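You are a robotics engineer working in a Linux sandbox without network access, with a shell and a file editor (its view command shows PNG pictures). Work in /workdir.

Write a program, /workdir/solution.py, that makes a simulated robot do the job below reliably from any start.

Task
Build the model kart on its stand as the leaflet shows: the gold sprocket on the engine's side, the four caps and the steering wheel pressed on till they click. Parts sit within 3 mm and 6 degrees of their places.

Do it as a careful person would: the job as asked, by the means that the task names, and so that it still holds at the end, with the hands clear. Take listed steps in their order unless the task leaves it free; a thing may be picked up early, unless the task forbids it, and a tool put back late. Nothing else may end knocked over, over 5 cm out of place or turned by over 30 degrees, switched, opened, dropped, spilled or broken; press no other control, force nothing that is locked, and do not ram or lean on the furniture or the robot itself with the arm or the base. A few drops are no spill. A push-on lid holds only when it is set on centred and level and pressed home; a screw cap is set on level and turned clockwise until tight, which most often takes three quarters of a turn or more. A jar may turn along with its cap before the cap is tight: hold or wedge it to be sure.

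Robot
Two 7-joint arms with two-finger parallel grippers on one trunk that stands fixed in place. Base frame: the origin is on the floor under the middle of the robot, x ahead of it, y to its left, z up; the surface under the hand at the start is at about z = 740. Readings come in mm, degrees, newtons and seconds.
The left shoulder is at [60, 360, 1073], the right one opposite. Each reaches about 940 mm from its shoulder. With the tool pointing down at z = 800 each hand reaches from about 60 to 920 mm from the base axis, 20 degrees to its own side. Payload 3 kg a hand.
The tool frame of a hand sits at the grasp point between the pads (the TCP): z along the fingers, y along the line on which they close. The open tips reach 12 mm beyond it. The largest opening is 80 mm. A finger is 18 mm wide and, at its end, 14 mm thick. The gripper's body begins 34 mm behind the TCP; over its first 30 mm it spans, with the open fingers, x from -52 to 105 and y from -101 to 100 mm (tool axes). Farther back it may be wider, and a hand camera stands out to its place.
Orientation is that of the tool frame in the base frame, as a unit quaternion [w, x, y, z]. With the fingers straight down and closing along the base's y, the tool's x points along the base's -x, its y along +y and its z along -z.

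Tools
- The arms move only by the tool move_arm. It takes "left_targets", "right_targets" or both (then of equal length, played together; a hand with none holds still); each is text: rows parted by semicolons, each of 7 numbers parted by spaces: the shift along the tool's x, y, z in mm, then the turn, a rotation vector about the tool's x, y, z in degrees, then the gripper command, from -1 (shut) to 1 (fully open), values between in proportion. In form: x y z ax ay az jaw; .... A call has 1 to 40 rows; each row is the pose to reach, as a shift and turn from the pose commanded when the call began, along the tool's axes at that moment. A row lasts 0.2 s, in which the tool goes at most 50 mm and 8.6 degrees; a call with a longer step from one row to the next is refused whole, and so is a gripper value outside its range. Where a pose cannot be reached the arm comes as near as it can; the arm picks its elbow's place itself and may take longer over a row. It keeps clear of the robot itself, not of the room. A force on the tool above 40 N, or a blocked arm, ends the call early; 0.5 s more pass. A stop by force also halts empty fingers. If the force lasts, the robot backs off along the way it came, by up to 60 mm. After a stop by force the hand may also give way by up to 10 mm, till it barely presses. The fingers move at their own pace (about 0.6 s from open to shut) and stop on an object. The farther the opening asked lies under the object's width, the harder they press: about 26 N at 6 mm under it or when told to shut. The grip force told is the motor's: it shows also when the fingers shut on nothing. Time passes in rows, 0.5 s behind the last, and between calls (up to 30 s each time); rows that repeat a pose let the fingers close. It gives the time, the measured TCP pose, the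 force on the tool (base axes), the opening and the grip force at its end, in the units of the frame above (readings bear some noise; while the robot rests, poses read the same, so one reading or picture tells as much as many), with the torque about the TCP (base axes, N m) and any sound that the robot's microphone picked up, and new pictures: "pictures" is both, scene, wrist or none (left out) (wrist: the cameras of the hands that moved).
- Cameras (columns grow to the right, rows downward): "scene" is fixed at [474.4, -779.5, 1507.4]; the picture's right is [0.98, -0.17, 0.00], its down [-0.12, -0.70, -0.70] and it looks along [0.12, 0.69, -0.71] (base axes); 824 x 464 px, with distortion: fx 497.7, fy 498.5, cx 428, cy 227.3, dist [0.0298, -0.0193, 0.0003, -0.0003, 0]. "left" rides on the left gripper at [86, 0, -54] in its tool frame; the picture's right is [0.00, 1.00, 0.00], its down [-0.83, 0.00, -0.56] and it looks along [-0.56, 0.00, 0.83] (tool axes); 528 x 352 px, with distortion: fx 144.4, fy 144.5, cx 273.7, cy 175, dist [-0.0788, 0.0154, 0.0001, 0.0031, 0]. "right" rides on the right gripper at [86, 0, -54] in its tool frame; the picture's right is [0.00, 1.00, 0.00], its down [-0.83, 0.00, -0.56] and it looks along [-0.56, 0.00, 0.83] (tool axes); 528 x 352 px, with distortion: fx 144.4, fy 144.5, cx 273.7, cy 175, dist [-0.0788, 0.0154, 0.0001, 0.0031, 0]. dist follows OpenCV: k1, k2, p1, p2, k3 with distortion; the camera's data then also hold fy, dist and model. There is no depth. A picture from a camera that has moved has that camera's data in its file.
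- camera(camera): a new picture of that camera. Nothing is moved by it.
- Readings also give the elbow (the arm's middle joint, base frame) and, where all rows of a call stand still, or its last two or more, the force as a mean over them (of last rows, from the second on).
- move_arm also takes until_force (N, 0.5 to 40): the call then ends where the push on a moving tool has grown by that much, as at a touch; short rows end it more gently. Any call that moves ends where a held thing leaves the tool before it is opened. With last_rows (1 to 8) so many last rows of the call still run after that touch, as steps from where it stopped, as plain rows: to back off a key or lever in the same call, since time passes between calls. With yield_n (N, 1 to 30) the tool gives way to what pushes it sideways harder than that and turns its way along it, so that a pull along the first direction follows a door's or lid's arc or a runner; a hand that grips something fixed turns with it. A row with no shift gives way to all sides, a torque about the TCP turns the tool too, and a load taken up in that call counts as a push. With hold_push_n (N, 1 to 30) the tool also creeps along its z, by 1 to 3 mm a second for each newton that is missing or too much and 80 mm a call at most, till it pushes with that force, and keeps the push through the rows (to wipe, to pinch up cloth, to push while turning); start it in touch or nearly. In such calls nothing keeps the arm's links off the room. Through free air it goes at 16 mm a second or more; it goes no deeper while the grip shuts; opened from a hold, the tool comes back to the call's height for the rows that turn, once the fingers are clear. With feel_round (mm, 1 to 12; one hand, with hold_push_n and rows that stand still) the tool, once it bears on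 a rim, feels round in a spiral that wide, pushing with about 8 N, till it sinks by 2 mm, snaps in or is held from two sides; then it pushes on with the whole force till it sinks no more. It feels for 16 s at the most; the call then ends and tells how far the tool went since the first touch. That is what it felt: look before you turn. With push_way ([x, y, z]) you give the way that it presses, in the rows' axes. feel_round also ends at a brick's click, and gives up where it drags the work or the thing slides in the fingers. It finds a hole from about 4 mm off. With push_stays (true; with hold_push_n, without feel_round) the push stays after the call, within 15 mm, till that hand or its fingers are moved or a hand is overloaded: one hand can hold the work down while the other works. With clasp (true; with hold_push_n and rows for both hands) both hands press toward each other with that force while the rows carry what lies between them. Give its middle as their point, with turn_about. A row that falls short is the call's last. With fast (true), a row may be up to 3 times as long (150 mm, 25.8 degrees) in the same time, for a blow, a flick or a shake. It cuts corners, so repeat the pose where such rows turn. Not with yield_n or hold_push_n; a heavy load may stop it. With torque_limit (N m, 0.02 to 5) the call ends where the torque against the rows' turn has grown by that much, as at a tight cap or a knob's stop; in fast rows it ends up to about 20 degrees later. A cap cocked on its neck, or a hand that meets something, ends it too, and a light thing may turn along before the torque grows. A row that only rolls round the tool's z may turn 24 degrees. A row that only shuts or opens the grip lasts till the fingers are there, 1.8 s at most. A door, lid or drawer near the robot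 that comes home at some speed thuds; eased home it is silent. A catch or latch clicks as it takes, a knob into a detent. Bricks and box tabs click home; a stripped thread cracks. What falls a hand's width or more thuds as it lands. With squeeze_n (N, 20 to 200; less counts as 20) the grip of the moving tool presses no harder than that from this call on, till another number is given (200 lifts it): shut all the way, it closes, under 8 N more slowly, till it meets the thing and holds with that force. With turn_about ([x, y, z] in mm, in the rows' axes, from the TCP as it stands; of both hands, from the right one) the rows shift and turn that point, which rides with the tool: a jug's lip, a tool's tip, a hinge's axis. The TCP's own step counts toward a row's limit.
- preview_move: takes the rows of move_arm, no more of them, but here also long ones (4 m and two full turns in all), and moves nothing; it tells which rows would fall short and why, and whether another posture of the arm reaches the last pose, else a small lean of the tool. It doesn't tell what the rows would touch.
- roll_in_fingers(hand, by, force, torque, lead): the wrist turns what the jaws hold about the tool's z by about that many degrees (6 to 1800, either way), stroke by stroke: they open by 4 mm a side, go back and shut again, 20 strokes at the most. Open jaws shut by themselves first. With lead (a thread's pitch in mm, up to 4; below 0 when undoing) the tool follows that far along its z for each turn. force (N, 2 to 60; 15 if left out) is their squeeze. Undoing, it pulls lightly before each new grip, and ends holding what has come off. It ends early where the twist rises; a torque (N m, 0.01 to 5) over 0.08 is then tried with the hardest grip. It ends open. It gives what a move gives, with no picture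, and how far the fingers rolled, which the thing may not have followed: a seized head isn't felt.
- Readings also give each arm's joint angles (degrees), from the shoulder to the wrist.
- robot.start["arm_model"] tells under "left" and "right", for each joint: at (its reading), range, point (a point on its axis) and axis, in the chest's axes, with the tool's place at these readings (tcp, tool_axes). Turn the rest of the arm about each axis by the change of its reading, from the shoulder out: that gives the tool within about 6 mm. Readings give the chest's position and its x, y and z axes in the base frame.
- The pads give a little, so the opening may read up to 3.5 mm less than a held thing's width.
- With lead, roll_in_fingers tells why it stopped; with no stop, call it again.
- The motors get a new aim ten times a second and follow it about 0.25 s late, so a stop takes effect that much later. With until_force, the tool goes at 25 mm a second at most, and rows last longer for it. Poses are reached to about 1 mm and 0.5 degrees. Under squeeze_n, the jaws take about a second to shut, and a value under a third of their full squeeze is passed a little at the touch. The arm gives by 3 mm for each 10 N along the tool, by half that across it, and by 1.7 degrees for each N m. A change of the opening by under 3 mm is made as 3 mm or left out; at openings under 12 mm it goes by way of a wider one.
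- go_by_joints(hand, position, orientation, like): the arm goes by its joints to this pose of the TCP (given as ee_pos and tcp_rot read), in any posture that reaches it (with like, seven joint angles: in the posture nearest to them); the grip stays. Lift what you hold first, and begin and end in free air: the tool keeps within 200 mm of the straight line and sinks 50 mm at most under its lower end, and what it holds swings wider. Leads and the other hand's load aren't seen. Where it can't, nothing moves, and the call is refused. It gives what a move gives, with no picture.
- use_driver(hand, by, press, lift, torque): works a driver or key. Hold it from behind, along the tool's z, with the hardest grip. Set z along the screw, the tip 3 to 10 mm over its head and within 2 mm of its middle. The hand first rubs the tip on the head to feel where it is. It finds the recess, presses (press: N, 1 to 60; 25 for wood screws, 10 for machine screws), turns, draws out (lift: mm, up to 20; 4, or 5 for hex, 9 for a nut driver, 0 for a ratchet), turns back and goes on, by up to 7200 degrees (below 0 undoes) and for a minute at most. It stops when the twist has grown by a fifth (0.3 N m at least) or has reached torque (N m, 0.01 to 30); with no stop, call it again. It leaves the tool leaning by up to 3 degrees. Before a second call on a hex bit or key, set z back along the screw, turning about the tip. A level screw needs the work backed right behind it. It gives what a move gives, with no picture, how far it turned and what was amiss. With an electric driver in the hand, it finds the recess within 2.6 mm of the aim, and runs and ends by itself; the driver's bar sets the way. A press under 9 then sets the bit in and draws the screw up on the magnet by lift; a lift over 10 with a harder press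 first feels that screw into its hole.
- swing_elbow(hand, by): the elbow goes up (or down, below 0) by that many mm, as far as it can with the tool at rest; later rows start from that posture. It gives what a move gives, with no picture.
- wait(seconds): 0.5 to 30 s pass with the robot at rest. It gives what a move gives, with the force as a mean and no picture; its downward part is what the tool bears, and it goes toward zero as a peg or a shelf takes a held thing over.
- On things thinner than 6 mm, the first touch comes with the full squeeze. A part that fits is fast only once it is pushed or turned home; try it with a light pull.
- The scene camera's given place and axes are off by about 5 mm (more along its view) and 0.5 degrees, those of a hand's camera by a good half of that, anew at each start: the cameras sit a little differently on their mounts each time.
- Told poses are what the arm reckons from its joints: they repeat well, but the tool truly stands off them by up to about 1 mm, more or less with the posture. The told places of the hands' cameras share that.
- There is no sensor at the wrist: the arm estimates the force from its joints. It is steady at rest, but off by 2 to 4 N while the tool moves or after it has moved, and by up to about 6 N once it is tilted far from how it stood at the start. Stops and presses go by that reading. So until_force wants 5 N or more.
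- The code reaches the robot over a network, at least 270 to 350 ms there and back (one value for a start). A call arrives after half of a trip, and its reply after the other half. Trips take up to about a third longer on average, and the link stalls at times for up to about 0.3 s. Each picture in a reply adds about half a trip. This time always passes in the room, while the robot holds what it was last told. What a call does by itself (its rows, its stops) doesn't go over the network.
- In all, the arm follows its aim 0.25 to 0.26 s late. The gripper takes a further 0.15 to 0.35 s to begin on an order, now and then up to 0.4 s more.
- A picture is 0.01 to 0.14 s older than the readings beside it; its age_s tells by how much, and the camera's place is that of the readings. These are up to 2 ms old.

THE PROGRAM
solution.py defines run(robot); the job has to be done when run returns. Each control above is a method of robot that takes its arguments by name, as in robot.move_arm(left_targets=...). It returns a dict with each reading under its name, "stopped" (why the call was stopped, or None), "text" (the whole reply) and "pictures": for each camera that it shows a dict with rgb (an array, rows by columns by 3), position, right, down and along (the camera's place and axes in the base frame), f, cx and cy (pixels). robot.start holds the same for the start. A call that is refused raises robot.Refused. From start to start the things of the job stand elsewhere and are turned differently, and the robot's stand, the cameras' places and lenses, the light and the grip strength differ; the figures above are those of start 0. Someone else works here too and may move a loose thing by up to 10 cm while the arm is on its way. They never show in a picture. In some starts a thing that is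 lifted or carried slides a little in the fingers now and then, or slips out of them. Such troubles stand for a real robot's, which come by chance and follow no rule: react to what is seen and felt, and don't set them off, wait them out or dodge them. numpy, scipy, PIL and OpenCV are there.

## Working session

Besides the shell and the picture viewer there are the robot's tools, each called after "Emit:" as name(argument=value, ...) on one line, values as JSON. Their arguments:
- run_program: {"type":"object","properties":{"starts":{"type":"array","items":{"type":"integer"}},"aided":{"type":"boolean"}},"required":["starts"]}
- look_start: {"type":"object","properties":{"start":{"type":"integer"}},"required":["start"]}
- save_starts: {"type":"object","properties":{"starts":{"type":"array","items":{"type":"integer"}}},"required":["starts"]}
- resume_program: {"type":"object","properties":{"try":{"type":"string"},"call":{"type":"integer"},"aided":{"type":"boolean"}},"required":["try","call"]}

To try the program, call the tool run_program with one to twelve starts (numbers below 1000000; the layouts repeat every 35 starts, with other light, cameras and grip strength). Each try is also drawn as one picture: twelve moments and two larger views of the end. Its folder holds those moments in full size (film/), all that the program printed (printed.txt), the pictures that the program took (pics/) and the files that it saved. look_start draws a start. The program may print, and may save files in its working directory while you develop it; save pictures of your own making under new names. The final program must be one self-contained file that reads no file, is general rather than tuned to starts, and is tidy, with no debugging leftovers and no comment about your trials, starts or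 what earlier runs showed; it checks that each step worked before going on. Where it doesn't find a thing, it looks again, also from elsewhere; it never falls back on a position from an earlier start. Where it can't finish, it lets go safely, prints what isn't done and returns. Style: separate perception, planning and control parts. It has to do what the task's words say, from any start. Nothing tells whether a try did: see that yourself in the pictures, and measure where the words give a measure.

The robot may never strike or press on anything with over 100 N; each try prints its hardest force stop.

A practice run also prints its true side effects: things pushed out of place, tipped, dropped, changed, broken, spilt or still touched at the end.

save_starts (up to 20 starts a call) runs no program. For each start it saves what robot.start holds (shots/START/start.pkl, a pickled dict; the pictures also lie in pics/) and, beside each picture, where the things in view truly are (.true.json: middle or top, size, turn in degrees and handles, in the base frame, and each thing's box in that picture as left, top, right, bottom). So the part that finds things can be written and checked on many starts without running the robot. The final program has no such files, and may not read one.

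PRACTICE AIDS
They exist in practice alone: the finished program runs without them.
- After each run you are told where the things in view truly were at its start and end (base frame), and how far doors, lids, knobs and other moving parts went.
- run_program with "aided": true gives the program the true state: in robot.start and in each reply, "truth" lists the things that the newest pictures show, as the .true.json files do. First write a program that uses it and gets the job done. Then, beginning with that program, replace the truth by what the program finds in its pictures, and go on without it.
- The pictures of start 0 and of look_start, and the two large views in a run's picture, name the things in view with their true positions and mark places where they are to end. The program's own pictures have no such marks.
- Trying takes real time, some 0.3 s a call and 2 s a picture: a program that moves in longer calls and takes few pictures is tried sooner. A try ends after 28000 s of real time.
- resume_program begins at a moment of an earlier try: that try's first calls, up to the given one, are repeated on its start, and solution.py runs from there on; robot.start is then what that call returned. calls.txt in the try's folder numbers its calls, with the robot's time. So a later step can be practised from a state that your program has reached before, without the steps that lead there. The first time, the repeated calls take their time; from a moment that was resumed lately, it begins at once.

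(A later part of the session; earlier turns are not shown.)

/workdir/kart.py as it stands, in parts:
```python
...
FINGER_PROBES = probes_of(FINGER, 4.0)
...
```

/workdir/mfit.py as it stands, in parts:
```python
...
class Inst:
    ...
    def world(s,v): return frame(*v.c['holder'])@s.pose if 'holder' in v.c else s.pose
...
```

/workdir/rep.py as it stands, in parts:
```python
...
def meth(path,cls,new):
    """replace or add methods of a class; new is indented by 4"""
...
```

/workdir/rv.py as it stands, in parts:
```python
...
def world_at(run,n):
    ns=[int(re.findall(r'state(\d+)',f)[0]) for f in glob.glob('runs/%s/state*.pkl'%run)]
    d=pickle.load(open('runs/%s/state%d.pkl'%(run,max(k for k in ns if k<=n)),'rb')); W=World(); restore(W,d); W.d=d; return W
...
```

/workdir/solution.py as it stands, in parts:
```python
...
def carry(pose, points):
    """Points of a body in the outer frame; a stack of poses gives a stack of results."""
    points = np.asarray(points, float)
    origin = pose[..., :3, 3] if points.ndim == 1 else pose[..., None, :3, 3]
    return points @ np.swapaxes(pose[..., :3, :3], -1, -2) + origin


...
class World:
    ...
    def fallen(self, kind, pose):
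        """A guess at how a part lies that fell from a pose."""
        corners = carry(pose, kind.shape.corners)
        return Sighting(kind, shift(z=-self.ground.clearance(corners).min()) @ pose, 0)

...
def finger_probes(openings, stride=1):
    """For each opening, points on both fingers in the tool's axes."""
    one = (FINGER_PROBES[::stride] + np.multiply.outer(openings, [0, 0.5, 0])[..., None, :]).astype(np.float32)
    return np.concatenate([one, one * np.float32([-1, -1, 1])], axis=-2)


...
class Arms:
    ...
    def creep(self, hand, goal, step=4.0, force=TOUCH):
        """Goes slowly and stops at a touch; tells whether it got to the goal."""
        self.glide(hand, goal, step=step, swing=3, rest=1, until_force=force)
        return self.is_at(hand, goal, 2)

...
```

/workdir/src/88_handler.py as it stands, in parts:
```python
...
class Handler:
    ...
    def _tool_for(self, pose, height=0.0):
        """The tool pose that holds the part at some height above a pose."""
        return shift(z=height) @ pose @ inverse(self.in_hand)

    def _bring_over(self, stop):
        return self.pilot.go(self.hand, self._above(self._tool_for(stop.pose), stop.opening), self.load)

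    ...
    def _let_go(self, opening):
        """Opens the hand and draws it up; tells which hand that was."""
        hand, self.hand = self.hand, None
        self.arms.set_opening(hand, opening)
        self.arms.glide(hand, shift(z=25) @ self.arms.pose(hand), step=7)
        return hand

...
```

Emit:
run_program(starts=[289,264,269,293,294,295,296,297,298], aided=true)

```text
start 289: the program ran to its end; ended at 1183 s after 589 calls; force stops 0; side effects: none; picture: runs/053_start289/film.png
truly, at the start (base frame, mm): kart rear axle middle [593.0, 85.0, 770.0], turned -90.0 degrees; kart front wheel middle [650.0, -335.0, 769.0], turned -90.0 degrees; side pod middle [405.0, -32.0, 761.0], turned -90.0 degrees; kart front wheel middle [563.0, -335.0, 769.0], turned -90.0 degrees; side pod middle [405.0, -208.0, 761.0], turned -90.0 degrees; kart seat middle [691.0, 20.0, 779.0], turned 157.0 degrees; kart engine middle [551.0, 199.0, 772.0], turned -69.0 degrees; kart radiator middle [392.0, 162.0, 775.0], turned -4.0 degrees; kart silencer middle [509.0, 176.0, 766.0], turned 0.0 degrees; steering column middle [593.0, -449.0, 776.0], turned 95.0 degrees; kart fuel tank middle [646.0, -417.0, 766.0], turned 52.0 degrees; number panel middle [495.0, -452.0, 777.0], turned 178.0 degrees; nose cone middle [540.0, -564.0, 752.0], turned -96.0 degrees; kart rear bumper middle [553.0, 257.0, 764.0], turned -91.0 degrees; axle cap middle [362.0, -117.0, 747.0], turned -57.0 degrees; kingpin cap middle [643.0, -253.0, 756.0], turned -74.0 degrees
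truly, at the end (base frame, mm): kart rear axle middle [546.0, -36.0, 781.0], turned -90.0 degrees; kart front wheel middle [607.0, -197.0, 779.0], turned -90.0 degrees; side pod middle [472.0, -114.0, 779.0], turned 90.0 degrees; kart front wheel middle [483.0, -196.0, 779.0], turned 90.0 degrees; side pod middle [619.0, -114.0, 779.0], turned -90.0 degrees; kart seat middle [545.0, -81.0, 797.0], turned -90.0 degrees; kart engine middle [505.0, -81.0, 790.0], turned -90.0 degrees; kart radiator middle [586.0, -83.0, 793.0], turned -90.0 degrees; kart silencer middle [546.0, -7.0, 784.0], turned 90.0 degrees; steering column middle [545.0, -136.0, 794.0], turned -90.0 degrees; kart fuel tank middle [545.0, -170.0, 784.0], turned 90.0 degrees; number panel middle [545.0, -203.0, 795.0], turned -90.0 degrees; nose cone middle [545.0, -241.0, 779.0], turned -90.0 degrees; kart rear bumper middle [546.0, 17.0, 782.0], turned 90.0 degrees; axle cap middle [591.0, -36.0, 792.0], turned -90.0 degrees; kingpin cap middle [593.0, -197.0, 793.0], turned -58.0 degrees
The kart is built.

start 264: the program ran to its end; ended at 1222 s after 568 calls; force stops 0; side effects: none; picture: runs/053_start264/film.png
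truly, at the start (base frame, mm): kart rear axle middle [793.0, 85.0, 770.0], turned -90.0 degrees; kart front wheel middle [795.0, -285.0, 768.0], turned 8.0 degrees; side pod middle [606.0, -32.0, 761.0], turned -90.0 degrees; kart front wheel middle [772.0, -352.0, 768.0], turned -19.0 degrees; side pod middle [606.0, -208.0, 761.0], turned -90.0 degrees; kart seat middle [876.0, -30.0, 779.0], turned -130.0 degrees; kart engine middle [775.0, 142.0, 772.0], turned 112.0 degrees; kart radiator middle [779.0, 260.0, 775.0], turned -28.0 degrees; kart silencer middle [667.0, 159.0, 766.0], turned 101.0 degrees; steering column middle [815.0, -437.0, 776.0], turned 132.0 degrees; kart fuel tank middle [874.0, -422.0, 766.0], turned 41.0 degrees; number panel middle [677.0, -445.0, 777.0], turned -77.0 degrees; nose cone middle [855.0, -557.0, 758.0], turned 46.0 degrees; kart rear bumper middle [643.0, 264.0, 764.0], turned 90.0 degrees; axle cap middle [676.0, 206.0, 756.0], turned -109.0 degrees; kingpin cap middle [724.0, -384.0, 756.0], turned 130.0 degrees
truly, at the end (base frame, mm): kart rear axle middle [745.0, -35.0, 781.0], turned -90.0 degrees; kart front wheel middle [683.0, -197.0, 779.0], turned 90.0 degrees; side pod middle [671.0, -113.0, 779.0], turned 90.0 degrees; kart front wheel middle [806.0, -197.0, 779.0], turned -90.0 degrees; side pod middle [818.0, -113.0, 779.0], turned -90.0 degrees; kart seat middle [744.0, -81.0, 797.0], turned -90.0 degrees; kart engine middle [705.0, -82.0, 790.0], turned -89.0 degrees; kart radiator middle [786.0, -82.0, 793.0], turned 90.0 degrees; kart silencer middle [745.0, -7.0, 784.0], turned -90.0 degrees; steering column middle [745.0, -137.0, 794.0], turned -90.0 degrees; kart fuel tank middle [745.0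, -169.0, 784.0], turned 89.0 degrees; number panel middle [745.0, -203.0, 795.0], turned -91.0 degrees; nose cone middle [745.0, -241.0, 779.0], turned -90.0 degrees; kart rear bumper middle [744.0, 17.0, 782.0], turned -90.0 degrees; axle cap middle [699.0, -35.0, 792.0], turned -90.0 degrees; kingpin cap middle [793.0, -196.0, 793.0], turned 131.0 degrees
The kart is built.

start 269: the program ran to its end; ended at 1186 s after 571 calls; force stops 0; side effects: none; picture: runs/053_start269/film.png
truly, at the start (base frame, mm): kart rear axle middle [743.0, 185.0, 770.0], turned -90.0 degrees; kart front wheel middle [788.0, -262.0, 768.0], turned -134.0 degrees; side pod middle [556.0, 68.0, 761.0], turned -90.0 degrees; kart front wheel middle [713.0, -235.0, 769.0], turned -90.0 degrees; side pod middle [555.0, -108.0, 761.0], turned -90.0 degrees; kart seat middle [856.0, -55.0, 779.0], turned 112.0 degrees; kart engine middle [704.0, 301.0, 772.0], turned -118.0 degrees; kart radiator middle [564.0, 399.0, 775.0], turned 117.0 degrees; kart silencer middle [659.0, 276.0, 766.0], turned 0.0 degrees; steering column middle [711.0, -347.0, 776.0], turned -23.0 degrees; kart fuel tank middle [820.0, -171.0, 766.0], turned -18.0 degrees; number panel middle [662.0, -292.0, 777.0], turned -16.0 degrees; nose cone middle [788.0, -421.0, 761.0], turned 160.0 degrees; kart rear bumper middle [745.0, 365.0, 764.0], turned -90.0 degrees; axle cap middle [563.0, 268.0, 756.0], turned 24.0 degrees; kingpin cap middle [629.0, -228.0, 756.0], turned -90.0 degrees
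truly, at the end (base frame, mm): kart rear axle middle [695.0, 64.0, 781.0], turned -90.0 degrees; kart front wheel middle [634.0, -97.0, 779.0], turned 90.0 degrees; side pod middle [622.0, -14.0, 779.0], turned 90.0 degrees; kart front wheel middle [757.0, -97.0, 779.0], turned -90.0 degrees; side pod middle [769.0, -13.0, 779.0], turned -90.0 degrees; kart seat middle [696.0, 19.0, 797.0], turned -90.0 degrees; kart engine middle [656.0, 18.0, 790.0], turned -89.0 degrees; kart radiator middle [737.0, 18.0, 793.0], turned 90.0 degrees; kart silencer middle [696.0, 93.0, 784.0], turned 90.0 degrees; steering column middle [696.0, -37.0, 794.0], turned -90.0 degrees; kart fuel tank middle [695.0, -70.0, 784.0], turned -90.0 degrees; number panel middle [696.0, -103.0, 795.0], turned -90.0 degrees; nose cone middle [696.0, -141.0, 779.0], turned -90.0 degrees; kart rear bumper middle [696.0, 118.0, 782.0], turned -90.0 degrees; axle cap middle [742.0, 64.0, 792.0], turned 90.0 degrees; kingpin cap middle [648.0, -97.0, 793.0], turned 15.0 degrees
The kart is built.

start 293: the program ran to its end; ended at 1327 s after 644 calls; force stops 1, the hardest at 40 N; side effects: none; picture: runs/053_start293/film.png
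truly, at the start (base frame, mm): kart rear axle middle [743.0, 135.0, 770.0], turned -90.0 degrees; kart front wheel middle [748.0, -246.0, 768.0], turned 127.0 degrees; side pod middle [511.0, 82.0, 751.0], turned 91.0 degrees; kart front wheel middle [817.0, -152.0, 768.0], turned -155.0 degrees; side pod middle [556.0, -158.0, 761.0], turned -90.0 degrees; kart seat middle [811.0, 227.0, 779.0], turned -90.0 degrees; kart engine middle [751.0, 237.0, 772.0], turned -131.0 degrees; kart radiator middle [607.0, 212.0, 775.0], turned -69.0 degrees; kart silencer middle [633.0, 410.0, 748.0], turned -137.0 degrees; steering column middle [758.0, -367.0, 776.0], turned -123.0 degrees; kart fuel tank middle [802.0, -325.0, 766.0], turned -25.0 degrees; number panel middle [668.0, -355.0, 777.0], turned -104.0 degrees; nose cone middle [581.0, -481.0, 761.0], turned 176.0 degrees; kart rear bumper middle [715.0, 305.0, 764.0], turned -99.0 degrees; axle cap middle [668.0, 364.0, 752.0], turned 66.0 degrees; kingpin cap middle [764.0, -174.0, 756.0], turned -9.0 degrees
truly, at the end (base frame, mm): kart rear axle middle [695.0, 15.0, 781.0], turned -90.0 degrees; kart front wheel middle [757.0, -147.0, 779.0], turned -90.0 degrees; side pod middle [622.0, -63.0, 779.0], turned 90.0 degrees; kart front wheel middle [633.0, -147.0, 779.0], turned 90.0 degrees; side pod middle [769.0, -63.0, 779.0], turned -90.0 degrees; kart seat middle [695.0, -30.0, 797.0], turned -90.0 degrees; kart engine middle [655.0, -32.0, 790.0], turned -89.0 degrees; kart radiator middle [736.0, -33.0, 793.0], turned -90.0 degrees; kart silencer middle [695.0, 43.0, 784.0], turned 90.0 degrees; steering column middle [695.0, -87.0, 794.0], turned -90.0 degrees; kart fuel tank middle [695.0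, -119.0, 784.0], turned -90.0 degrees; number panel middle [695.0, -153.0, 795.0], turned -90.0 degrees; nose cone middle [695.0, -191.0, 779.0], turned -90.0 degrees; kart rear bumper middle [696.0, 67.0, 782.0], turned 90.0 degrees; axle cap middle [741.0, 14.0, 792.0], turned -90.0 degrees; kingpin cap middle [743.0, -147.0, 793.0], turned 21.0 degrees
The kart is built.

start 294: the program ran to its end; ended at 1125 s after 543 calls; force stops 0; side effects: none; picture: runs/053_start294/film.png
truly, at the start (base frame, mm): kart rear axle middle [643.0, 235.0, 770.0], turned -90.0 degrees; kart front wheel middle [714.0, -130.0, 768.0], turned -74.0 degrees; side pod middle [456.0, 118.0, 761.0], turned -90.0 degrees; kart front wheel middle [613.0, -185.0, 769.0], turned -90.0 degrees; side pod middle [456.0, -58.0, 761.0], turned -90.0 degrees; kart seat middle [749.0, 166.0, 779.0], turned 160.0 degrees; kart engine middle [633.0, 302.0, 772.0], turned -109.0 degrees; kart radiator middle [654.0, 447.0, 775.0], turned -21.0 degrees; kart silencer middle [433.0, 436.0, 766.0], turned -143.0 degrees; steering column middle [614.0, -247.0, 776.0], turned -36.0 degrees; kart fuel tank middle [692.0, -211.0, 766.0], turned -103.0 degrees; number panel middle [555.0, -263.0, 777.0], turned -90.0 degrees; nose cone middle [465.0, -338.0, 761.0], turned -95.0 degrees; kart rear bumper middle [774.0, 417.0, 762.0], turned 106.0 degrees; axle cap middle [445.0, 340.0, 756.0], turned -173.0 degrees; kingpin cap middle [654.0, -112.0, 756.0], turned -12.0 degrees
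truly, at the end (base frame, mm): kart rear axle middle [595.0, 114.0, 781.0], turned -90.0 degrees; kart front wheel middle [657.0, -47.0, 779.0], turned -90.0 degrees; side pod middle [521.0, 37.0, 779.0], turned 90.0 degrees; kart front wheel middle [533.0, -46.0, 779.0], turned 90.0 degrees; side pod middle [669.0, 37.0, 779.0], turned -90.0 degrees; kart seat middle [595.0, 70.0, 797.0], turned -90.0 degrees; kart engine middle [555.0, 69.0, 790.0], turned -90.0 degrees; kart radiator middle [636.0, 67.0, 793.0], turned -91.0 degrees; kart silencer middle [595.0, 144.0, 784.0], turned 90.0 degrees; steering column middle [595.0, 14.0, 794.0], turned -90.0 degrees; kart fuel tank middle [595.0, -20.0, 784.0], turned -90.0 degrees; number panel middle [595.0, -53.0, 795.0], turned -90.0 degrees; nose cone middle [594.0, -91.0, 779.0], turned -90.0 degrees; kart rear bumper middle [596.0, 168.0, 782.0], turned -90.0 degrees; axle cap middle [549.0, 115.0, 792.0], turned 90.0 degrees; kingpin cap middle [643.0, -46.0, 793.0], turned 169.0 degrees
The kart is built.

start 295: the program ran to its end; ended at 1283 s after 613 calls; force stops 0; side effects: none; picture: runs/053_start295/film.png
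truly, at the start (base frame, mm): kart rear axle middle [743.0, 185.0, 770.0], turned -90.0 degrees; kart front wheel middle [785.0, -258.0, 768.0], turned 109.0 degrees; side pod middle [556.0, 68.0, 761.0], turned -90.0 degrees; kart front wheel middle [713.0, -235.0, 769.0], turned -90.0 degrees; side pod middle [555.0, -108.0, 761.0], turned -90.0 degrees; kart seat middle [889.0, 83.0, 767.0], turned 147.0 degrees; kart engine middle [746.0, 335.0, 772.0], turned -167.0 degrees; kart radiator middle [542.0, 294.0, 775.0], turned -135.0 degrees; kart silencer middle [551.0, 351.0, 766.0], turned 88.0 degrees; steering column middle [763.0, -322.0, 776.0], turned 145.0 degrees; kart fuel tank middle [811.0, -315.0, 766.0], turned -90.0 degrees; number panel middle [678.0, -302.0, 777.0], turned 8.0 degrees; nose cone middle [772.0, -432.0, 761.0], turned -151.0 degrees; kart rear bumper middle [643.0, 399.0, 764.0], turned -2.0 degrees; axle cap middle [707.0, 388.0, 756.0], turned -78.0 degrees; kingpin cap middle [817.0, -183.0, 756.0], turned -120.0 degrees
truly, at the end (base frame, mm): kart rear axle middle [696.0, 65.0, 781.0], turned -90.0 degrees; kart front wheel middle [757.0, -96.0, 779.0], turned -90.0 degrees; side pod middle [621.0, -13.0, 779.0], turned 90.0 degrees; kart front wheel middle [633.0, -96.0, 779.0], turned 90.0 degrees; side pod middle [769.0, -14.0, 779.0], turned -90.0 degrees; kart seat middle [695.0, 20.0, 797.0], turned -91.0 degrees; kart engine middle [656.0, 19.0, 790.0], turned -89.0 degrees; kart radiator middle [736.0, 18.0, 793.0], turned 90.0 degrees; kart silencer middle [696.0, 94.0, 784.0], turned -90.0 degrees; steering column middle [695.0, -36.0, 794.0], turned -89.0 degrees; kart fuel tank middle [695.0, -69.0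, 784.0], turned -90.0 degrees; number panel middle [695.0, -103.0, 795.0], turned -90.0 degrees; nose cone middle [695.0, -141.0, 779.0], turned -91.0 degrees; kart rear bumper middle [696.0, 118.0, 782.0], turned 90.0 degrees; axle cap middle [741.0, 65.0, 792.0], turned -90.0 degrees; kingpin cap middle [743.0, -96.0, 793.0], turned -61.0 degrees
The kart is built.

start 296: the program ran to its end; ended at 1094 s after 529 calls; force stops 0; side effects: none; picture: runs/053_start296/film.png
truly, at the start (base frame, mm): kart rear axle middle [743.0, 235.0, 770.0], turned -90.0 degrees; kart front wheel middle [800.0, -185.0, 769.0], turned -90.0 degrees; side pod middle [556.0, 118.0, 761.0], turned -90.0 degrees; kart front wheel middle [733.0, -178.0, 768.0], turned 65.0 degrees; side pod middle [555.0, -58.0, 761.0], turned -90.0 degrees; kart seat middle [883.0, 325.0, 770.0], turned 23.0 degrees; kart engine middle [708.0, 324.0, 772.0], turned -28.0 degrees; kart radiator middle [795.0, 461.0, 765.0], turned -87.0 degrees; kart silencer middle [659.0, 326.0, 766.0], turned 0.0 degrees; steering column middle [740.0, -335.0, 776.0], turned -23.0 degrees; kart fuel tank middle [801.0, -299.0, 766.0], turned 85.0 degrees; number panel middle [641.0, -281.0, 777.0], turned -6.0 degrees; nose cone middle [571.0, -366.0, 761.0], turned -103.0 degrees; kart rear bumper middle [745.0, 415.0, 764.0], turned -90.0 degrees; axle cap middle [582.0, 417.0, 756.0], turned 102.0 degrees; kingpin cap middle [785.0, -112.0, 756.0], turned -95.0 degrees
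truly, at the end (base frame, mm): kart rear axle middle [695.0, 114.0, 781.0], turned -90.0 degrees; kart front wheel middle [633.0, -47.0, 779.0], turned 90.0 degrees; side pod middle [622.0, 36.0, 779.0], turned 90.0 degrees; kart front wheel middle [756.0, -46.0, 779.0], turned -90.0 degrees; side pod middle [769.0, 37.0, 779.0], turned -90.0 degrees; kart seat middle [695.0, 69.0, 797.0], turned -89.0 degrees; kart engine middle [655.0, 68.0, 790.0], turned -90.0 degrees; kart radiator middle [736.0, 67.0, 793.0], turned 90.0 degrees; kart silencer middle [695.0, 143.0, 784.0], turned -90.0 degrees; steering column middle [695.0, 13.0, 794.0], turned -90.0 degrees; kart fuel tank middle [695.0, -20.0, 784.0], turned 90.0 degrees; number panel middle [695.0, -53.0, 795.0], turned -90.0 degrees; nose cone middle [695.0, -91.0, 779.0], turned -90.0 degrees; kart rear bumper middle [694.0, 167.0, 782.0], turned 90.0 degrees; axle cap middle [741.0, 114.0, 792.0], turned -89.0 degrees; kingpin cap middle [743.0, -47.0, 793.0], turned 44.0 degrees
The kart is built.

start 297: the program ran to its end; ended at 1062 s after 514 calls; force stops 0; side effects: none; picture: runs/053_start297/film.png
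truly, at the start (base frame, mm): kart rear axle middle [643.0, 285.0, 770.0], turned -90.0 degrees; kart front wheel middle [699.0, -233.0, 768.0], turned -40.0 degrees; side pod middle [413.0, 112.0, 751.0], turned -95.0 degrees; kart front wheel middle [650.0, -122.0, 768.0], turned -21.0 degrees; side pod middle [456.0, -8.0, 761.0], turned -90.0 degrees; kart seat middle [736.0, 377.0, 779.0], turned 112.0 degrees; kart engine middle [645.0, 397.0, 772.0], turned -65.0 degrees; kart radiator middle [415.0, 437.0, 765.0], turned 102.0 degrees; kart silencer middle [467.0, 492.0, 766.0], turned 96.0 degrees; steering column middle [621.0, -198.0, 776.0], turned 47.0 degrees; kart fuel tank middle [717.0, -31.0, 766.0], turned -101.0 degrees; number panel middle [555.0, -213.0, 777.0], turned -90.0 degrees; nose cone middle [732.0, -306.0, 761.0], turned -79.0 degrees; kart rear bumper middle [645.0, 465.0, 764.0], turned -90.0 degrees; axle cap middle [583.0, 365.0, 756.0], turned -43.0 degrees; kingpin cap middle [529.0, -128.0, 756.0], turned -90.0 degrees
truly, at the end (base frame, mm): kart rear axle middle [596.0, 165.0, 781.0], turned -90.0 degrees; kart front wheel middle [533.0, 4.0, 779.0], turned 90.0 degrees; side pod middle [521.0, 86.0, 779.0], turned 90.0 degrees; kart front wheel middle [656.0, 3.0, 779.0], turned -90.0 degrees; side pod middle [669.0, 87.0, 779.0], turned -90.0 degrees; kart seat middle [595.0, 119.0, 797.0], turned -89.0 degrees; kart engine middle [555.0, 118.0, 790.0], turned -90.0 degrees; kart radiator middle [636.0, 118.0, 793.0], turned -90.0 degrees; kart silencer middle [595.0, 194.0, 784.0], turned -90.0 degrees; steering column middle [595.0, 63.0, 794.0], turned -90.0 degrees; kart fuel tank middle [595.0, 31.0, 784.0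], turned 90.0 degrees; number panel middle [595.0, -3.0, 795.0], turned -91.0 degrees; nose cone middle [595.0, -41.0, 779.0], turned -90.0 degrees; kart rear bumper middle [596.0, 217.0, 782.0], turned 90.0 degrees; axle cap middle [641.0, 164.0, 792.0], turned 90.0 degrees; kingpin cap middle [643.0, 3.0, 793.0], turned 30.0 degrees
The kart is built.

start 298: the program ran to its end; ended at 1287 s after 612 calls; force stops 0; side effects: none; picture: runs/053_start298/film.png
truly, at the start (base frame, mm): kart rear axle middle [693.0, 185.0, 770.0], turned -90.0 degrees; kart front wheel middle [752.0, -197.0, 768.0], turned -30.0 degrees; side pod middle [456.0, 45.0, 752.0], turned 86.0 degrees; kart front wheel middle [686.0, -190.0, 768.0], turned 98.0 degrees; side pod middle [505.0, -108.0, 761.0], turned -90.0 degrees; kart seat middle [856.0, 266.0, 769.0], turned 113.0 degrees; kart engine middle [692.0, 328.0, 772.0], turned -17.0 degrees; kart radiator middle [625.0, 277.0, 775.0], turned -119.0 degrees; kart silencer middle [585.0, 390.0, 766.0], turned -83.0 degrees; steering column middle [698.0, -333.0, 776.0], turned 82.0 degrees; kart fuel tank middle [742.0, -272.0, 766.0], turned 50.0 degrees; number panel middle [605.0, -314.0, 777.0], turned -90.0 degrees; nose cone middle [593.0, -409.0, 761.0], turned -106.0 degrees; kart rear bumper middle [802.0, 393.0, 764.0], turned 104.0 degrees; axle cap middle [575.0, 283.0, 756.0], turned -94.0 degrees; kingpin cap middle [784.0, -121.0, 756.0], turned -27.0 degrees
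truly, at the end (base frame, mm): kart rear axle middle [645.0, 65.0, 781.0], turned -90.0 degrees; kart front wheel middle [707.0, -96.0, 779.0], turned -90.0 degrees; side pod middle [572.0, -14.0, 779.0], turned 90.0 degrees; kart front wheel middle [584.0, -97.0, 779.0], turned 90.0 degrees; side pod middle [718.0, -14.0, 779.0], turned -90.0 degrees; kart seat middle [645.0, 19.0, 797.0], turned -90.0 degrees; kart engine middle [605.0, 18.0, 790.0], turned -89.0 degrees; kart radiator middle [686.0, 18.0, 793.0], turned -89.0 degrees; kart silencer middle [645.0, 93.0, 784.0], turned -90.0 degrees; steering column middle [646.0, -37.0, 794.0], turned -90.0 degrees; kart fuel tank middle [645.0, -70.0, 784.0], turned 89.0 degrees; number panel middle [645.0, -103.0, 795.0], turned -89.0 degrees; nose cone middle [646.0, -141.0, 779.0], turned -90.0 degrees; kart rear bumper middle [644.0, 118.0, 782.0], turned 90.0 degrees; axle cap middle [691.0, 65.0, 792.0], turned -90.0 degrees; kingpin cap middle [598.0, -97.0, 793.0], turned 140.0 degrees
The kart is built.
```

```bash
cd /workdir; grep -H "make way?.*True" runs/053_*/log.txt | cut -c6-120; grep -h "moved?" runs/053_*/log.txt | awk '{for(i=1;i<=NF;i++) if($i=="->") print $2, $(i+1), $3, $4}' | sort -k1,1n -k2,2gr | awk '{n[$1]++; if(n[$1]<=4) print} END{for(k in n) print "views",k,"count",n[k]}'; L=runs/053_start293/log.txt; n=$(grep -n "40\|overload" $L | grep -i "force on\|above\|over" | head -1 | cut -d: -f1); echo line $n; sed -n "$((n-16)),$((n+8))p" $L | grep -v "settle\|pic " | cut -c1-230
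```

```text
053_start264/log.txt:make way? seat None True
053_start269/log.txt:make way? kingpin cap None True
053_start289/log.txt:make way? side pod None True
1 0.37 axle cap
1 0.2 engine at
1 0.05 engine at
1 -0.1 nose cone
2 1.64 side pod
2 1.25 number panel
2 1.02 engine at
2 0.26 side pod
4 0.1 number panel
4 -0.28 number panel
4 -0.57 number panel
views 1 count 10
views 2 count 14
views 4 count 3
line 307
confirm [-0.4 -0.1 -0.2 | 0.0 0.1 -0.0] 0.64 [-0.2 -0.1 -0.3 | -0.0 -0.0 -0.1] 0.73 at 763.7 -174.7 755.2 yaw -105 tilt 0 TRUE n cap [0.3 0.7 0.8] yaw -9.0 tilt 0
   #172 t367 move r 8r {'until_force': 7.0} -> [764.7, -174.7, 763.2] F[-2.0, -0.8, 1.8] w29.4  
reach True [-0.3 0.4 0.5 | -0.1 -0.2 -0.2]
   #173 t368 move r 1r  -> [764.6, -174.7, 763.3] F[-2.5, -1.3, 1.6] w14.0  
grip 14.0 15.071053345753171
   #174 t371 move r 6r {'until_force': 14.0} -> [764.4, -174.9, 780.2] F[-0.1, 1.7, -0.5] w14.0  
   #175 t372 move r 2r  -> [764.7, -175.0, 803.6] F[0.1, 0.2, -0.6] w14.0  
in hand [0.0 -0.0 -0.7 | 0.0 -0.3 0.0] 1.19 at 764.2 -174.6 796.2 yaw -105 tilt 0 TRUE n cap [-0.2  0.6  0.8] yaw -8.0 tilt 0
   #177 t374 move r 3r {'until_force': 14.0} -> [764.6, -174.8, 808.0] F[-2.8, -0.8, 1.7] w14.0  
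   #178 t378 move r 9r  -> [710.8, -427.4, 824.1] F[-0.3, 2.4, 0.3] w14.0  
   #179 t380 move r 9r {'until_force': 14.0} -> [710.6, -427.1, 788.2] F[-0.3, 0.8, 1.6] w14.0  
   #180 t383 move r 7r {'until_force': 7.0} -> [710.5, -426.3, 767.8] F[-0.5, -0.4, 1.4] w14.0  
   #181 t385 move r 7r {'until_force': 7.0} -> [710.4, -426.7, 762.8] F[-1.4, 1.6, 4.1] w14.0  
   #182 t386 move r 1r  -> [710.1, -426.5, 762.9] F[-1.1, 1.5, 0.4] w25.2 row 1 (right hand): the force on the tool passed its limit at 40 N (th 
   #183 t388 move r 4r  -> [710.0, -426.4, 788.4] F[0.8, -0.8, 1.0] w25.2  
make way? front wheel 1.2 False
   #184 t394 move r 13r  -> [714.1, -306.8, 835.6] F[-0.6, 0.5, 1.0] w80.1  
   #186 t396 move r 6r  -> [817.9, -247.4, 836.3] F[-0.2, 1.2, 2.0] w80.1  
```

```bash
cd /workdir; export OMP_NUM_THREADS=1 OPENBLAS_NUM_THREADS=1; sed -n '/^class Ground/,/^class \|^def /p' src/*.py | head -40; grep -B3 "passed its limit" runs/046_start254/log.txt | cut -c1-170; grep "^plan" runs/046_start254/log.txt | grep "False, False" | cut -c1-200;  grep "^plan" runs/053_start293/log.txt | grep -i "kingpin" | cut -c1-200; sed -n 290,296p runs/053_start293/log.txt | cut -c1-160; python - <<'E'
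from rv import *
W=world_at('053_start293',66); print(W.ground.mat, FINGER_PROBES[:,2].max())
W=world_at('046_start254',66); print(W.ground.mat)
E
```

```text
class Ground:
    """The table with the kit's board on it."""

    def __init__(self, chassis_pose):
        yaw = np.degrees(np.arctan2(chassis_pose[1, 0], chassis_pose[0, 0]))
        self.pose = shift(*chassis_pose[:3, 3]) @ turn(z=yaw)
        self.mat = chassis_pose[2, 3] - DECK_OVER_MAT
        self.table = self.mat - MAT_OVER_TABLE

    def beyond_edge(self, points):
        """How far points lie outside the board's rim (below zero: inside it)."""
        local = (points[..., :2] - self.pose[:2, 3]) @ self.pose[:2, :2]
        return np.max(np.abs(local - BOARD_MIDDLE) - BOARD_HALF, axis=-1)

    def height(self, points):
        return np.where(self.beyond_edge(points) < 0, self.mat, self.table)

    def under(self, points):
        """The ground, lowered a little if that is needed for it to lie under the points."""
        ground, sunk = copy.copy(self), np.clip(-self.clearance(points).min(), 0, 4)
        ground.mat, ground.table = self.mat - sunk, self.table - sunk
        return ground

    def clearance(self, points):
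        """Distance of points from the ground (below zero: sunk into it)."""
        return np.minimum(points[..., 2] - self.table, np.maximum(points[..., 2] - self.mat, self.beyond_edge(points)))


# ======================================================================================
# Perception: colours and pictures
# ======================================================================================

# Each paint is a mix of clouds: share, middle and spread in (lightness, redness, blueness).
PAINTS = {
    MAT: [(0.1, 4.21, -0.38, -0.21, 0.22, 0.04, 0.03), (0.9, 4.57, -0.43, -0.23, 0.19, 0.03, 0.02)],
    WOOD: [(0.1, 4.30, 0.14, -0.22, 0.36, 0.05, 0.11), (0.9, 4.94, 0.18, -0.27, 0.21, 0.03, 0.03)],
    BLACK: [(0.2, 3.43, -0.15, -0.13, 0.38, 0.10, 0.05), (0.08, 3.3, 0.10, -0.22, 0.28, 0.06, 0.07),
            (0.8, 3.82, 0.03, -0.01, 0.34, 0.04, 0.03)],
    GREY: [(0.3, 4.10, -0.04, -0.06, 0.26, 0.07, 0.04), (0.7, 4.80, 0.02, 0.02, 0.26, 0.03, 0.03)],
    STEEL: [(0.3, 4.14, -0.30, -0.18, 0.26, 0.09, 0.05), (0.2, 4.37, -0.07, -0.01, 0.31, 0.07, 0.12),
   #153 t340 move l 11r {'until_force': 14.0} -> [409.7, 79.1, 790.0] F[0.2, 0.9, 0.5] w11.3  
   #154 t342 move l 7r {'until_force': 7.0} -> [408.9, 78.7, 769.7] F[1.1, -0.3, 0.7] w11.3  
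   #155 t345 move l 8r {'until_force': 7.0} -> [409.5, 79.0, 764.2] F[0.1, 0.1, 3.2] w11.3  
   #156 t346 move l 1r  -> [409.1, 79.1, 762.4] F[-1.0, -0.6, 0.6] w26.2 row 1 (left hand): the force on the tool passed its limit at 40 N (the 
plan axle cap ('left', False, False, 4.3, 12.002596874219307, 17.002596874219307, 26.002596874219307, '[352.6 -102.4 754.3 | -85.6 -158.3 0.0]', '[17.5 0.0 14.9 | -180.0 -0.0 0.0]')
plan axle cap ('left', False, False, 2.4, 12.001112166202802, 26.0011121662028, 26.0011121662028, '[456.6 317.8 754.4 | 120.5 133.7 0.0]', '[0.0 0.0 14.9 | -180.0 -0.0 0.0]')
plan axle cap ('left', False, False, 3.4, 13.001891863910714, 27.001891863910714, 35.001891863910714, '[615.4 21.9 768.8 | 76.4 -163.0 0.0]', '[12.5 13.4 6.5 | -0.0 -127.3 127.3]')
plan axle cap ('left', False, False, 6.1, 30.000911815601285, 44.000911815601285, 44.000911815601285, '[448.6 98.5 766.0 | 161.9 41.5 -43.4]', '[0.0 10.4 13.2 | 90.7 -90.7 52.4]')
plan front wheel ('right', False, False, 3.9, 14.002891749994888, 28.002891749994888, 36.00289174999489, '[664.5 -330.2 786.1 | 166.0 1.1 -68.8]', '[0.0 -2.4 6.6 | -35.2 35.2 84.9]')
plan nose cone ('right', False, False, 7.2, 33.64806309434789, 47.64806309434789, 47.64806309434789, '[528.0 -567.6 764.1 | 9.9 176.6 27.5]', '[2.4 -12.0 25.2 | -117.6 117.6 -18.6]')
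plan nose cone ('right', False, False, 7.3, 33.64806309434789, 47.64806309434789, 47.64806309434789, '[445.7 106.5 774.6 | 85.1 -146.8 -22.8]', '[2.4 -12.0 25.2 | -117.6 117.6 -18.6]')
plan kingpin cap ('right', True, False, 1.8, 15.071053345753171, 29.07105334575317, 26.07105334575317, '[709.1 -426.3 764.7 | 177.4 -21.9 11.6]', '[0.0 0.4 15.4 | 123.4 -123.4 8.1]')
plan kingpin cap ('right', True, False, 1.8, 15.071053345753171, 29.07105334575317, 26.07105334575317, '[573.1 -278.8 765.0 | 1.2 -172.5 0.1]', '[-0.0 0.4 15.4 | 123.4 -123.4 8.1]')
   #171 pic r
      settle [0.4 0.2 -0.0 | 0.0 0.0 0.0] 0.037
confirm [-0.4 -0.1 -0.2 | 0.0 0.1 -0.0] 0.64 [-0.2 -0.1 -0.3 | -0.0 -0.0 -0.1] 0.73 at 763.7 -174.7 755.2 yaw -105 tilt 0 TRUE n cap [0.3 0.7 0.8] yaw -9.0 tilt
   #172 t367 move r 8r {'until_force': 7.0} -> [764.7, -174.7, 763.2] F[-2.0, -0.8, 1.8] w29.4  
reach True [-0.3 0.4 0.5 | -0.1 -0.2 -0.2]
   #173 t368 move r 1r  -> [764.6, -174.7, 763.3] F[-2.5, -1.3, 1.6] w14.0  
grip 14.0 15.071053345753171
749.7841717824946 11.6
749.7239858439025
```

```bash
cd /workdir; export OMP_NUM_THREADS=1 OPENBLAS_NUM_THREADS=1; python - <<'E'
from rep import *
meth('88_handler.py','Handler','''
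    def set_down(self, stop):
        """Leaves the part on the mat, which the fingers must not scrape as they open."""
        if self._bring_over(stop):
            tips = carry(self._tool_for(stop.pose), finger_probes(np.array(stop.opening)))[:, 2].min() - self.world.ground.mat
            self.arms.creep(self.hand, self._tool_for(stop.pose, 4))
            self.arms.creep(self.hand, self._tool_for(stop.pose, np.clip(2 - tips, -1, 1.5)), step=1)
            self.world.loose.append(self.world.fallen(self.kind, self.pose))
            self._let_go(stop.opening)
''')
E
./build.sh final; python lint.py; ./build.sh; cp solution.py v/sol054.py
```

```text
unused globals []
unused methods [] unused attrs []
unknown attrs ['append', 'values']
lines 2922 long []
```

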